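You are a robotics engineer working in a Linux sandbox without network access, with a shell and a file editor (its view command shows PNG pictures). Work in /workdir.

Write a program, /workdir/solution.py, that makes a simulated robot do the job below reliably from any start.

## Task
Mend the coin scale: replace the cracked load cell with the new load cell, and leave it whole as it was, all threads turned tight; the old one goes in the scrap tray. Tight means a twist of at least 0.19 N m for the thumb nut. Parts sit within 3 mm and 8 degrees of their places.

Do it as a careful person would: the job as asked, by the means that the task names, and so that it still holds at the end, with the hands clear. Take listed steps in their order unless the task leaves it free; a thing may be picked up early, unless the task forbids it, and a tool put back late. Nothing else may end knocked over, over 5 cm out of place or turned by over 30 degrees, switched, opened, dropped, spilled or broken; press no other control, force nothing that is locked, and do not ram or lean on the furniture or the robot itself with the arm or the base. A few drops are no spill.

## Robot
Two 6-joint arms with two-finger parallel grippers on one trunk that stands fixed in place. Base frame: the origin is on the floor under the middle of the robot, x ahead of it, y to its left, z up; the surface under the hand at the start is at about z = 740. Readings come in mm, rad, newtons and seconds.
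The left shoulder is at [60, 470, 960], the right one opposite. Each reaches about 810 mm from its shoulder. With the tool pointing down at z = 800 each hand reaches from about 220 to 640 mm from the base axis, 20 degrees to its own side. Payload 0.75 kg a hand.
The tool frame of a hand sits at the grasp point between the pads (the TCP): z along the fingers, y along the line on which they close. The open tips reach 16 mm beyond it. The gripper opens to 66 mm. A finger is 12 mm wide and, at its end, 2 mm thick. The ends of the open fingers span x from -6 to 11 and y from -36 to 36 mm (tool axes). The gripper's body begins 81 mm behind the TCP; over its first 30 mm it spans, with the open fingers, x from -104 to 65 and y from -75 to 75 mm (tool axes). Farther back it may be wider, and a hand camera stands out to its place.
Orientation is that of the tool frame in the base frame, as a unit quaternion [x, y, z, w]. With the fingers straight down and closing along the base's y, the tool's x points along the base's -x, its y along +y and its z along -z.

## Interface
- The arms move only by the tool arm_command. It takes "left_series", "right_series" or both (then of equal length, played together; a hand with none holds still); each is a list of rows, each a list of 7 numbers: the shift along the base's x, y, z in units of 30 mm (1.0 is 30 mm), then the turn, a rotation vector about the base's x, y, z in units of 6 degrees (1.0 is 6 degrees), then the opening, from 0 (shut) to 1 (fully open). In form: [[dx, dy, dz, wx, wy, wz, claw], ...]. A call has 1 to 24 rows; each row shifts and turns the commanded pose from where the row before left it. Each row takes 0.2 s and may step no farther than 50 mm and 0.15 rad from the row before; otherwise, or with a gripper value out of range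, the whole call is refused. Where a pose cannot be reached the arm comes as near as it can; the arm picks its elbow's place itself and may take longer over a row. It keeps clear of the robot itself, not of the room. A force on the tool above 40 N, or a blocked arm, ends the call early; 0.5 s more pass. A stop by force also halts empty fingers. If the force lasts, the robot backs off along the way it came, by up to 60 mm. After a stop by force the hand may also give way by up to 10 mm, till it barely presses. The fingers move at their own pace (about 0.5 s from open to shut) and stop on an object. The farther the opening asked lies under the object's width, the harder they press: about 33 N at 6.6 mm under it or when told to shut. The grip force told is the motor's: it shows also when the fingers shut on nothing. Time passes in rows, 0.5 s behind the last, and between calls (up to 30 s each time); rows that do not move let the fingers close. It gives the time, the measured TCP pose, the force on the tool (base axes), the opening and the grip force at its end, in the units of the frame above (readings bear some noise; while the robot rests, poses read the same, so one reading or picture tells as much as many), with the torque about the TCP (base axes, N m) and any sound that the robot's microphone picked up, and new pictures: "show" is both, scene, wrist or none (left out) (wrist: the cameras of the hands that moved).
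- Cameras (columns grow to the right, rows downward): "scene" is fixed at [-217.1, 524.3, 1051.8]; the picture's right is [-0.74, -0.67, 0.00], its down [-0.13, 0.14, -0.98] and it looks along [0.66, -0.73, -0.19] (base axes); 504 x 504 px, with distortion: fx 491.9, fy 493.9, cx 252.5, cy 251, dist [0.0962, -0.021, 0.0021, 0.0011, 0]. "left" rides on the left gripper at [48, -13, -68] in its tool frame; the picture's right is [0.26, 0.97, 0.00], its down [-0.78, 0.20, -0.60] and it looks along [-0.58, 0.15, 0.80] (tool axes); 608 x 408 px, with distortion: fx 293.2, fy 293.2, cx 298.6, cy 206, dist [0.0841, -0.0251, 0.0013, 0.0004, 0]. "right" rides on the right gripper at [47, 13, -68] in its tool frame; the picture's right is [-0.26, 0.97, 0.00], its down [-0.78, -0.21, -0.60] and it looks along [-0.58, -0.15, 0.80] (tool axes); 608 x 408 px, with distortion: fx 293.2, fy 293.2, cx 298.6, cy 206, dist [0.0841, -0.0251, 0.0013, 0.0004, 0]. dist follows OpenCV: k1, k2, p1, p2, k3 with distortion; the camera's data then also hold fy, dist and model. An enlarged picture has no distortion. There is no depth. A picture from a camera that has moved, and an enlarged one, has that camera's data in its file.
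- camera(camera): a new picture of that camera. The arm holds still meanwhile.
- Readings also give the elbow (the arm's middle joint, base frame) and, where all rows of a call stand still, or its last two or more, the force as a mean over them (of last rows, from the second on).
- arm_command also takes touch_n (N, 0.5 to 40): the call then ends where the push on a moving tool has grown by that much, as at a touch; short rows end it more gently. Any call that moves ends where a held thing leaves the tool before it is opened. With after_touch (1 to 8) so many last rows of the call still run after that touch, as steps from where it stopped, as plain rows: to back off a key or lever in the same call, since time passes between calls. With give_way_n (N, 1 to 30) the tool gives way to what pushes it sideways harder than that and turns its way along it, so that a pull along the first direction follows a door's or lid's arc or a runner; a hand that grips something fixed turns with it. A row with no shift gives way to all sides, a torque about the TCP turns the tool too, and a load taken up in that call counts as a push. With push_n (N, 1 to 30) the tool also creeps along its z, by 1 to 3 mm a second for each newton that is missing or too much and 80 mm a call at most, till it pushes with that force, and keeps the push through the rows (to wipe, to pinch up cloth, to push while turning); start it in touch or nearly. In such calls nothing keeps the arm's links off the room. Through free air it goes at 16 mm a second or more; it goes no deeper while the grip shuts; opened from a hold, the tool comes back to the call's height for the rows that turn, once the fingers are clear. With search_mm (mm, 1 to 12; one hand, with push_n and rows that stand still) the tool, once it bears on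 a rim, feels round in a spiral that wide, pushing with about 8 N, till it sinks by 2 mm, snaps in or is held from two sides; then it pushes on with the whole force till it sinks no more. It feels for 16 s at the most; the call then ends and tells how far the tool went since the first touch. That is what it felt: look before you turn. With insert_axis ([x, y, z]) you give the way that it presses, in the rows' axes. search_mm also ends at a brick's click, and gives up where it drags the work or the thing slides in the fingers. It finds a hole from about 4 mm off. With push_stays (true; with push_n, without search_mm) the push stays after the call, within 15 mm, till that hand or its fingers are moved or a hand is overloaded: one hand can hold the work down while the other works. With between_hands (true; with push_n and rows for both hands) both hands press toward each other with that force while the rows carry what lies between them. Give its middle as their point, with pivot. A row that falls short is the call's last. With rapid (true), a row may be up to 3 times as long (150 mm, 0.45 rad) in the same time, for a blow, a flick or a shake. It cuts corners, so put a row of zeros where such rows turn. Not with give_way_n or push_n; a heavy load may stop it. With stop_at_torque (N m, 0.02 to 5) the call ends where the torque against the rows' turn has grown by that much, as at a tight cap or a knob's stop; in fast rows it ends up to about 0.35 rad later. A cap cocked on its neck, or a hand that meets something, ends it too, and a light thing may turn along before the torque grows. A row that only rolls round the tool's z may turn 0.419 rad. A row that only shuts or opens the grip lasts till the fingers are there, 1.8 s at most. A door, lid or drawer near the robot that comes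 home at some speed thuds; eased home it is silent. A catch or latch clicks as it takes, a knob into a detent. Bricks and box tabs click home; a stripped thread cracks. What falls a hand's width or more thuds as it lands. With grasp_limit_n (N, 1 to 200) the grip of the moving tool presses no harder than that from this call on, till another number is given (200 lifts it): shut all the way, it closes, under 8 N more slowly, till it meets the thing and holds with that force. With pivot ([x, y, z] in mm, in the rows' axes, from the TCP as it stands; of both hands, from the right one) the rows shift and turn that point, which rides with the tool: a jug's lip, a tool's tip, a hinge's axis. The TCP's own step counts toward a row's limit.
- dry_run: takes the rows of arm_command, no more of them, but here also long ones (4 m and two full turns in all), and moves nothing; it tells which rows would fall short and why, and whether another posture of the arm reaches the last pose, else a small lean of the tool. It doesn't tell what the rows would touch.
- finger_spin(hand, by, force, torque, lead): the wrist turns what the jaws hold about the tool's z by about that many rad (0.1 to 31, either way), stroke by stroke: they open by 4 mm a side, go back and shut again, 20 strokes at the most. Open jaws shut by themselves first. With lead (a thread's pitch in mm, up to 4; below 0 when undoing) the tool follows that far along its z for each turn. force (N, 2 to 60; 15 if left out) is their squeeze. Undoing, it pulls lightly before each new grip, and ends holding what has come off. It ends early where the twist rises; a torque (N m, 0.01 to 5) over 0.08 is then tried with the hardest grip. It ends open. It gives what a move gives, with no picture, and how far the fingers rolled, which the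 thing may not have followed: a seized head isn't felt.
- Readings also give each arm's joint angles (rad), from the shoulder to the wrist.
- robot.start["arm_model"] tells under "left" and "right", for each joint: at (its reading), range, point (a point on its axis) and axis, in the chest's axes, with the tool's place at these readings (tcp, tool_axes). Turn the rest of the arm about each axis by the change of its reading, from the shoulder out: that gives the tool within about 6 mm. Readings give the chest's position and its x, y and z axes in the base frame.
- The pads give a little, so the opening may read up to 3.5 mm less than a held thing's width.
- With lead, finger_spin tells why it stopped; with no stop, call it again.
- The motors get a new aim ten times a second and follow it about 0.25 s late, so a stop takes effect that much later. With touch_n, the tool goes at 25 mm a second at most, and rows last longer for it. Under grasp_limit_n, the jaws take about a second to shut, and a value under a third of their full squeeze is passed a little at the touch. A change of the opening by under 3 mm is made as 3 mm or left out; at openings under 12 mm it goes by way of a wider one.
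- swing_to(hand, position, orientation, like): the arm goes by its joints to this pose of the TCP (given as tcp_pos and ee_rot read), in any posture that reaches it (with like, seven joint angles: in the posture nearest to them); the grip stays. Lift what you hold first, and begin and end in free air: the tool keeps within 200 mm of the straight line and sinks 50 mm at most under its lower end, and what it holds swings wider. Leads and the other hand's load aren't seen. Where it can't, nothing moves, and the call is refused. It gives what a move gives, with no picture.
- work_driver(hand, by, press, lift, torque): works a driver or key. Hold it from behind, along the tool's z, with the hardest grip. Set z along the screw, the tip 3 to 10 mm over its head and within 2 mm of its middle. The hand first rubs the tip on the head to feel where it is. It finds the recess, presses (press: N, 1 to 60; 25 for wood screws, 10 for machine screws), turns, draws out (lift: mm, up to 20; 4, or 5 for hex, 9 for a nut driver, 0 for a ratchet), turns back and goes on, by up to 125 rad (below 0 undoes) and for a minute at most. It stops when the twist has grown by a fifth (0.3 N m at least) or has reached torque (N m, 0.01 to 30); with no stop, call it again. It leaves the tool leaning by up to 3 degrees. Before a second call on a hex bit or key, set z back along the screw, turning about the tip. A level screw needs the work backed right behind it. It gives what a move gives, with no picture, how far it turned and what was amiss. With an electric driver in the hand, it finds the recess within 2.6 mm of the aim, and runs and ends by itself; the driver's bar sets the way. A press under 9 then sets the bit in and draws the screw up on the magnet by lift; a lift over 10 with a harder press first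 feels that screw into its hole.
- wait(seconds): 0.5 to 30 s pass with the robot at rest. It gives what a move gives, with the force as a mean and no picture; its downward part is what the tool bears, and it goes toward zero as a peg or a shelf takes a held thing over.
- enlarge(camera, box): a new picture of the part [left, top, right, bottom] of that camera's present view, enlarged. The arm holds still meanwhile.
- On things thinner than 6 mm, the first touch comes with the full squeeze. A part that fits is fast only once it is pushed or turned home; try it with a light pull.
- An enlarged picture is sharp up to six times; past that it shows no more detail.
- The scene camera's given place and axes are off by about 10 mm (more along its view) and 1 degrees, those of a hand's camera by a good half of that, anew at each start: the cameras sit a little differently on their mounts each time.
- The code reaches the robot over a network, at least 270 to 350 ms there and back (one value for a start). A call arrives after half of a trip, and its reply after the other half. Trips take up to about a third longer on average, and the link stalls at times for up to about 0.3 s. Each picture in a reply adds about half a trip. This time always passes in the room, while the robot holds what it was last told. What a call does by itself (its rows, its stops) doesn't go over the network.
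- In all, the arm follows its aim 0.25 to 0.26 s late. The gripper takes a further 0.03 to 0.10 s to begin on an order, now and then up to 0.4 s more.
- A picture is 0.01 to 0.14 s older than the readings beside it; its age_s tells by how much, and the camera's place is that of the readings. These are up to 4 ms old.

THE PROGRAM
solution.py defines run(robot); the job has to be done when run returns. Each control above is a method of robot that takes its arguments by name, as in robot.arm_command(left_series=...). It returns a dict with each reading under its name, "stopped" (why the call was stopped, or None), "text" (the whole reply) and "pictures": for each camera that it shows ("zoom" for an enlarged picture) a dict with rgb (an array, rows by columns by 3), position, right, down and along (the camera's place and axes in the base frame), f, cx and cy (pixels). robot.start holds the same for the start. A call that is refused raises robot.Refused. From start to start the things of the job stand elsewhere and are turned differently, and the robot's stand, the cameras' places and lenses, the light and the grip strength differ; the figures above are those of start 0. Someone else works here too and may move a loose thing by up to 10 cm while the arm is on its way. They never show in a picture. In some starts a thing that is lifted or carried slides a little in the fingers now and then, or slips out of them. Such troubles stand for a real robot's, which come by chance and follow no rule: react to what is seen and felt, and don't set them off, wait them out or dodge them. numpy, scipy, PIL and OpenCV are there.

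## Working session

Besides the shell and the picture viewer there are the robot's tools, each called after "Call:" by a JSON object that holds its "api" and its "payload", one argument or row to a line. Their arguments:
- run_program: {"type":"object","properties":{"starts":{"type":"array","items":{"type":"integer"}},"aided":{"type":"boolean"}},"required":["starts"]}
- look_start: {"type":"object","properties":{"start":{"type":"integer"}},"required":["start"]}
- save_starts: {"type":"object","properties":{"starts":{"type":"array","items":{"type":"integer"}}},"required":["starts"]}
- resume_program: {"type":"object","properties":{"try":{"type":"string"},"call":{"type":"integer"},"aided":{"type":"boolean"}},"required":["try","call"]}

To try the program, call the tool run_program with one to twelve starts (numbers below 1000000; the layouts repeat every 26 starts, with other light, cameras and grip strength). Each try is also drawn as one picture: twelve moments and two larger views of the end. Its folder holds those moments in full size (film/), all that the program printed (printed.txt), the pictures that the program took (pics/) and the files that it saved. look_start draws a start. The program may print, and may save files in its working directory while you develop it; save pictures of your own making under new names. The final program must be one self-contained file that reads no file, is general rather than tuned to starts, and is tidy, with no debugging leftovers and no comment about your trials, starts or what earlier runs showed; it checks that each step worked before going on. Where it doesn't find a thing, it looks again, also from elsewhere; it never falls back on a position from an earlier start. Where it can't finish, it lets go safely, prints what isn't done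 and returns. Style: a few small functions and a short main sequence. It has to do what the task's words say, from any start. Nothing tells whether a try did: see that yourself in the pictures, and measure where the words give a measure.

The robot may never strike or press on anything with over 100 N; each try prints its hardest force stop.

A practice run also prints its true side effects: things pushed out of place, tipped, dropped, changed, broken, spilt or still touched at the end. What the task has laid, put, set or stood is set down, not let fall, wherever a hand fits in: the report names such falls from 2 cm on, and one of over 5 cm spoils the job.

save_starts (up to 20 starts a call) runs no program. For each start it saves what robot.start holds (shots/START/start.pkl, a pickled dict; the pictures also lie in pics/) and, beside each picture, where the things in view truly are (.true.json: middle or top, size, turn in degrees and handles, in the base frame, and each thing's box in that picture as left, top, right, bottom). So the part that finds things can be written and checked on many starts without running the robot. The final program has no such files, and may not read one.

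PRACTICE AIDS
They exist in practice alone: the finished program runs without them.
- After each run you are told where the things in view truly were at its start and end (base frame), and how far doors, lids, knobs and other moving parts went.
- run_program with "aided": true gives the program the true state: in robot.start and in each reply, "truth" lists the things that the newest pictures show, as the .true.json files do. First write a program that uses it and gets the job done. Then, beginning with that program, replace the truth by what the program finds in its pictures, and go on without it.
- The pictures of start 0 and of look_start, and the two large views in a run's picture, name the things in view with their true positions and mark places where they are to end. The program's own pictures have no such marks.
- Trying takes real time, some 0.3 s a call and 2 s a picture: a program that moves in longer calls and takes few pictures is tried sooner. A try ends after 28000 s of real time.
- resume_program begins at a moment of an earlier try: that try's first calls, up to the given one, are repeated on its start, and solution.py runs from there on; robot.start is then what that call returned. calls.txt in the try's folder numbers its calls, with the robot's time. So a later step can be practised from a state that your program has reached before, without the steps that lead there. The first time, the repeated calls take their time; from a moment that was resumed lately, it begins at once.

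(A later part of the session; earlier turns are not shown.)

```bash
cd /workdir; python3 tmp/ev3.py 109 200 470; echo; cat > tmp/ev4.py <<'E'
import glob,json,os,sys,numpy as np,cv2
s=int(sys.argv[1]);d=f'/workdir/runs/032_start{s}'
fs=sorted([f for f in glob.glob(d+'/pics/*.png') if 'zoom' not in f and 'scene' not in f],key=lambda f:int(os.path.basename(f).split('_')[0]))
ims=[]
for f in fs:
    n=int(os.path.basename(f).split('_')[0])
    if not int(sys.argv[2])<=n<=int(sys.argv[3]): continue
    im=cv2.resize(cv2.imread(f),(360,242),interpolation=cv2.INTER_AREA);t=f'{s} '+os.path.basename(f)[:-4]
    cv2.putText(im,t,(5,18),0,0.55,(0,0,0),4);cv2.putText(im,t,(5,18),0,0.55,(0,255,255),1);ims.append(im)
while len(ims)%5: ims.append(ims[0]*0)
cv2.imwrite('/workdir/tmp/a.png',np.vstack([np.hstack(ims[i:i+5]) for i in range(0,len(ims),5)]))
E
python3 tmp/ev4.py 101 265 309
```

```text
206_left [(424, 150)] | 211_left [(424, 150)] | 216_left [(424, 150)] | 230_left [(383, 138), (428, 132)] | 232_left [(428, 148)] | 235_left [(429, 148)] | 239_left [(428, 148)] | 241_left [(400, 135), (434, 132)] | 245_left [(390, 135), (435, 132)] | 250_right [(376, 140)] | 294_left [(389, 135), (433, 132)] | 296_left [(390, 135), (433, 131)] | 300_left [(434, 132)] | 302_left [(427, 148)] | 304_left [(428, 148)] | 310_left [(428, 148)] | 315_left [(428, 148)] | 319_left [(428, 148)] | 320_left [(428, 148)] | 322_left [(428, 148)] | 324_left [(429, 149)] | 326_left [(428, 148)] | 328_left [(389, 140), (438, 138)] | 330_left [(389, 140), (437, 137)] | 340_left [(431, 141), (382, 143)] | 342_left [(379, 140), (427, 137)] | 344_left [(433, 147)] | 348_left [(431, 133), (381, 136)] | 350_left [(382, 137), (431, 135)] | 352_left [(434, 136), (384, 141)] | 354_left [(388, 139), (513, 172)] | 356_left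 [(388, 139), (510, 170)] | 360_left [(406, 151)] | 363_left [(506, 187)] | 367_left [(506, 187)] | 373_left [(507, 186)] | 376_left [(507, 187)] | 379_left [(506, 187)] | 382_left [(506, 187)] | 385_left [(507, 187)] | 389_left [(507, 187)] | 394_left [(508, 188)] | 398_left [(507, 188)] | 403_left [(508, 188)] | 407_left [(508, 188)] | 412_left [(508, 187)] | 416_left [(508, 188)] | 420_left [(508, 188)] | 424_left [(508, 188)] | 428_left [(508, 188)] | 433_left [(508, 188)] | 437_left [(508, 188)] | 441_left [(508, 188)] | 445_left [(508, 188)] | 450_left [(508, 188)] | 452_left [(506, 186)] | 454_left [(511, 173)] | 457_left [(498, 57), (500, 178)] | 459_left [(501, 174)] | 461_left [(504, 183), (496, 27)] | 464_left [(500, 172)] | 466_left [(501, 173)] | 469_left [(502, 174)] | 
```

View /workdir/tmp/a.png

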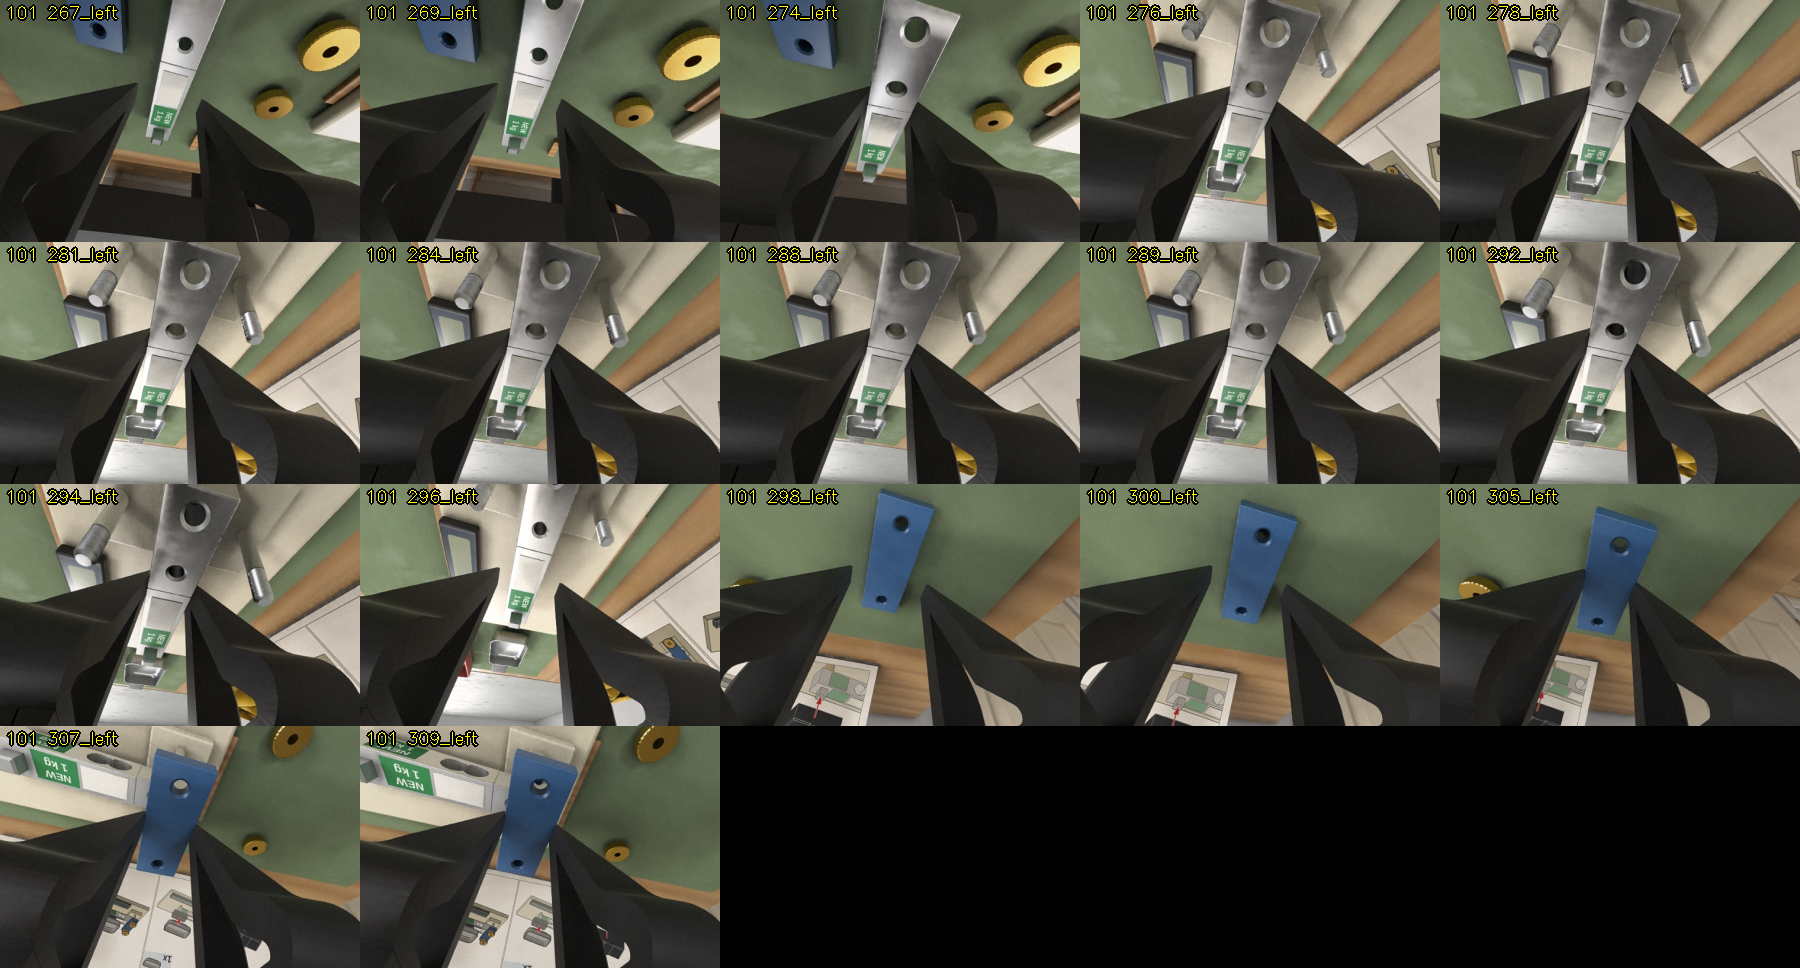

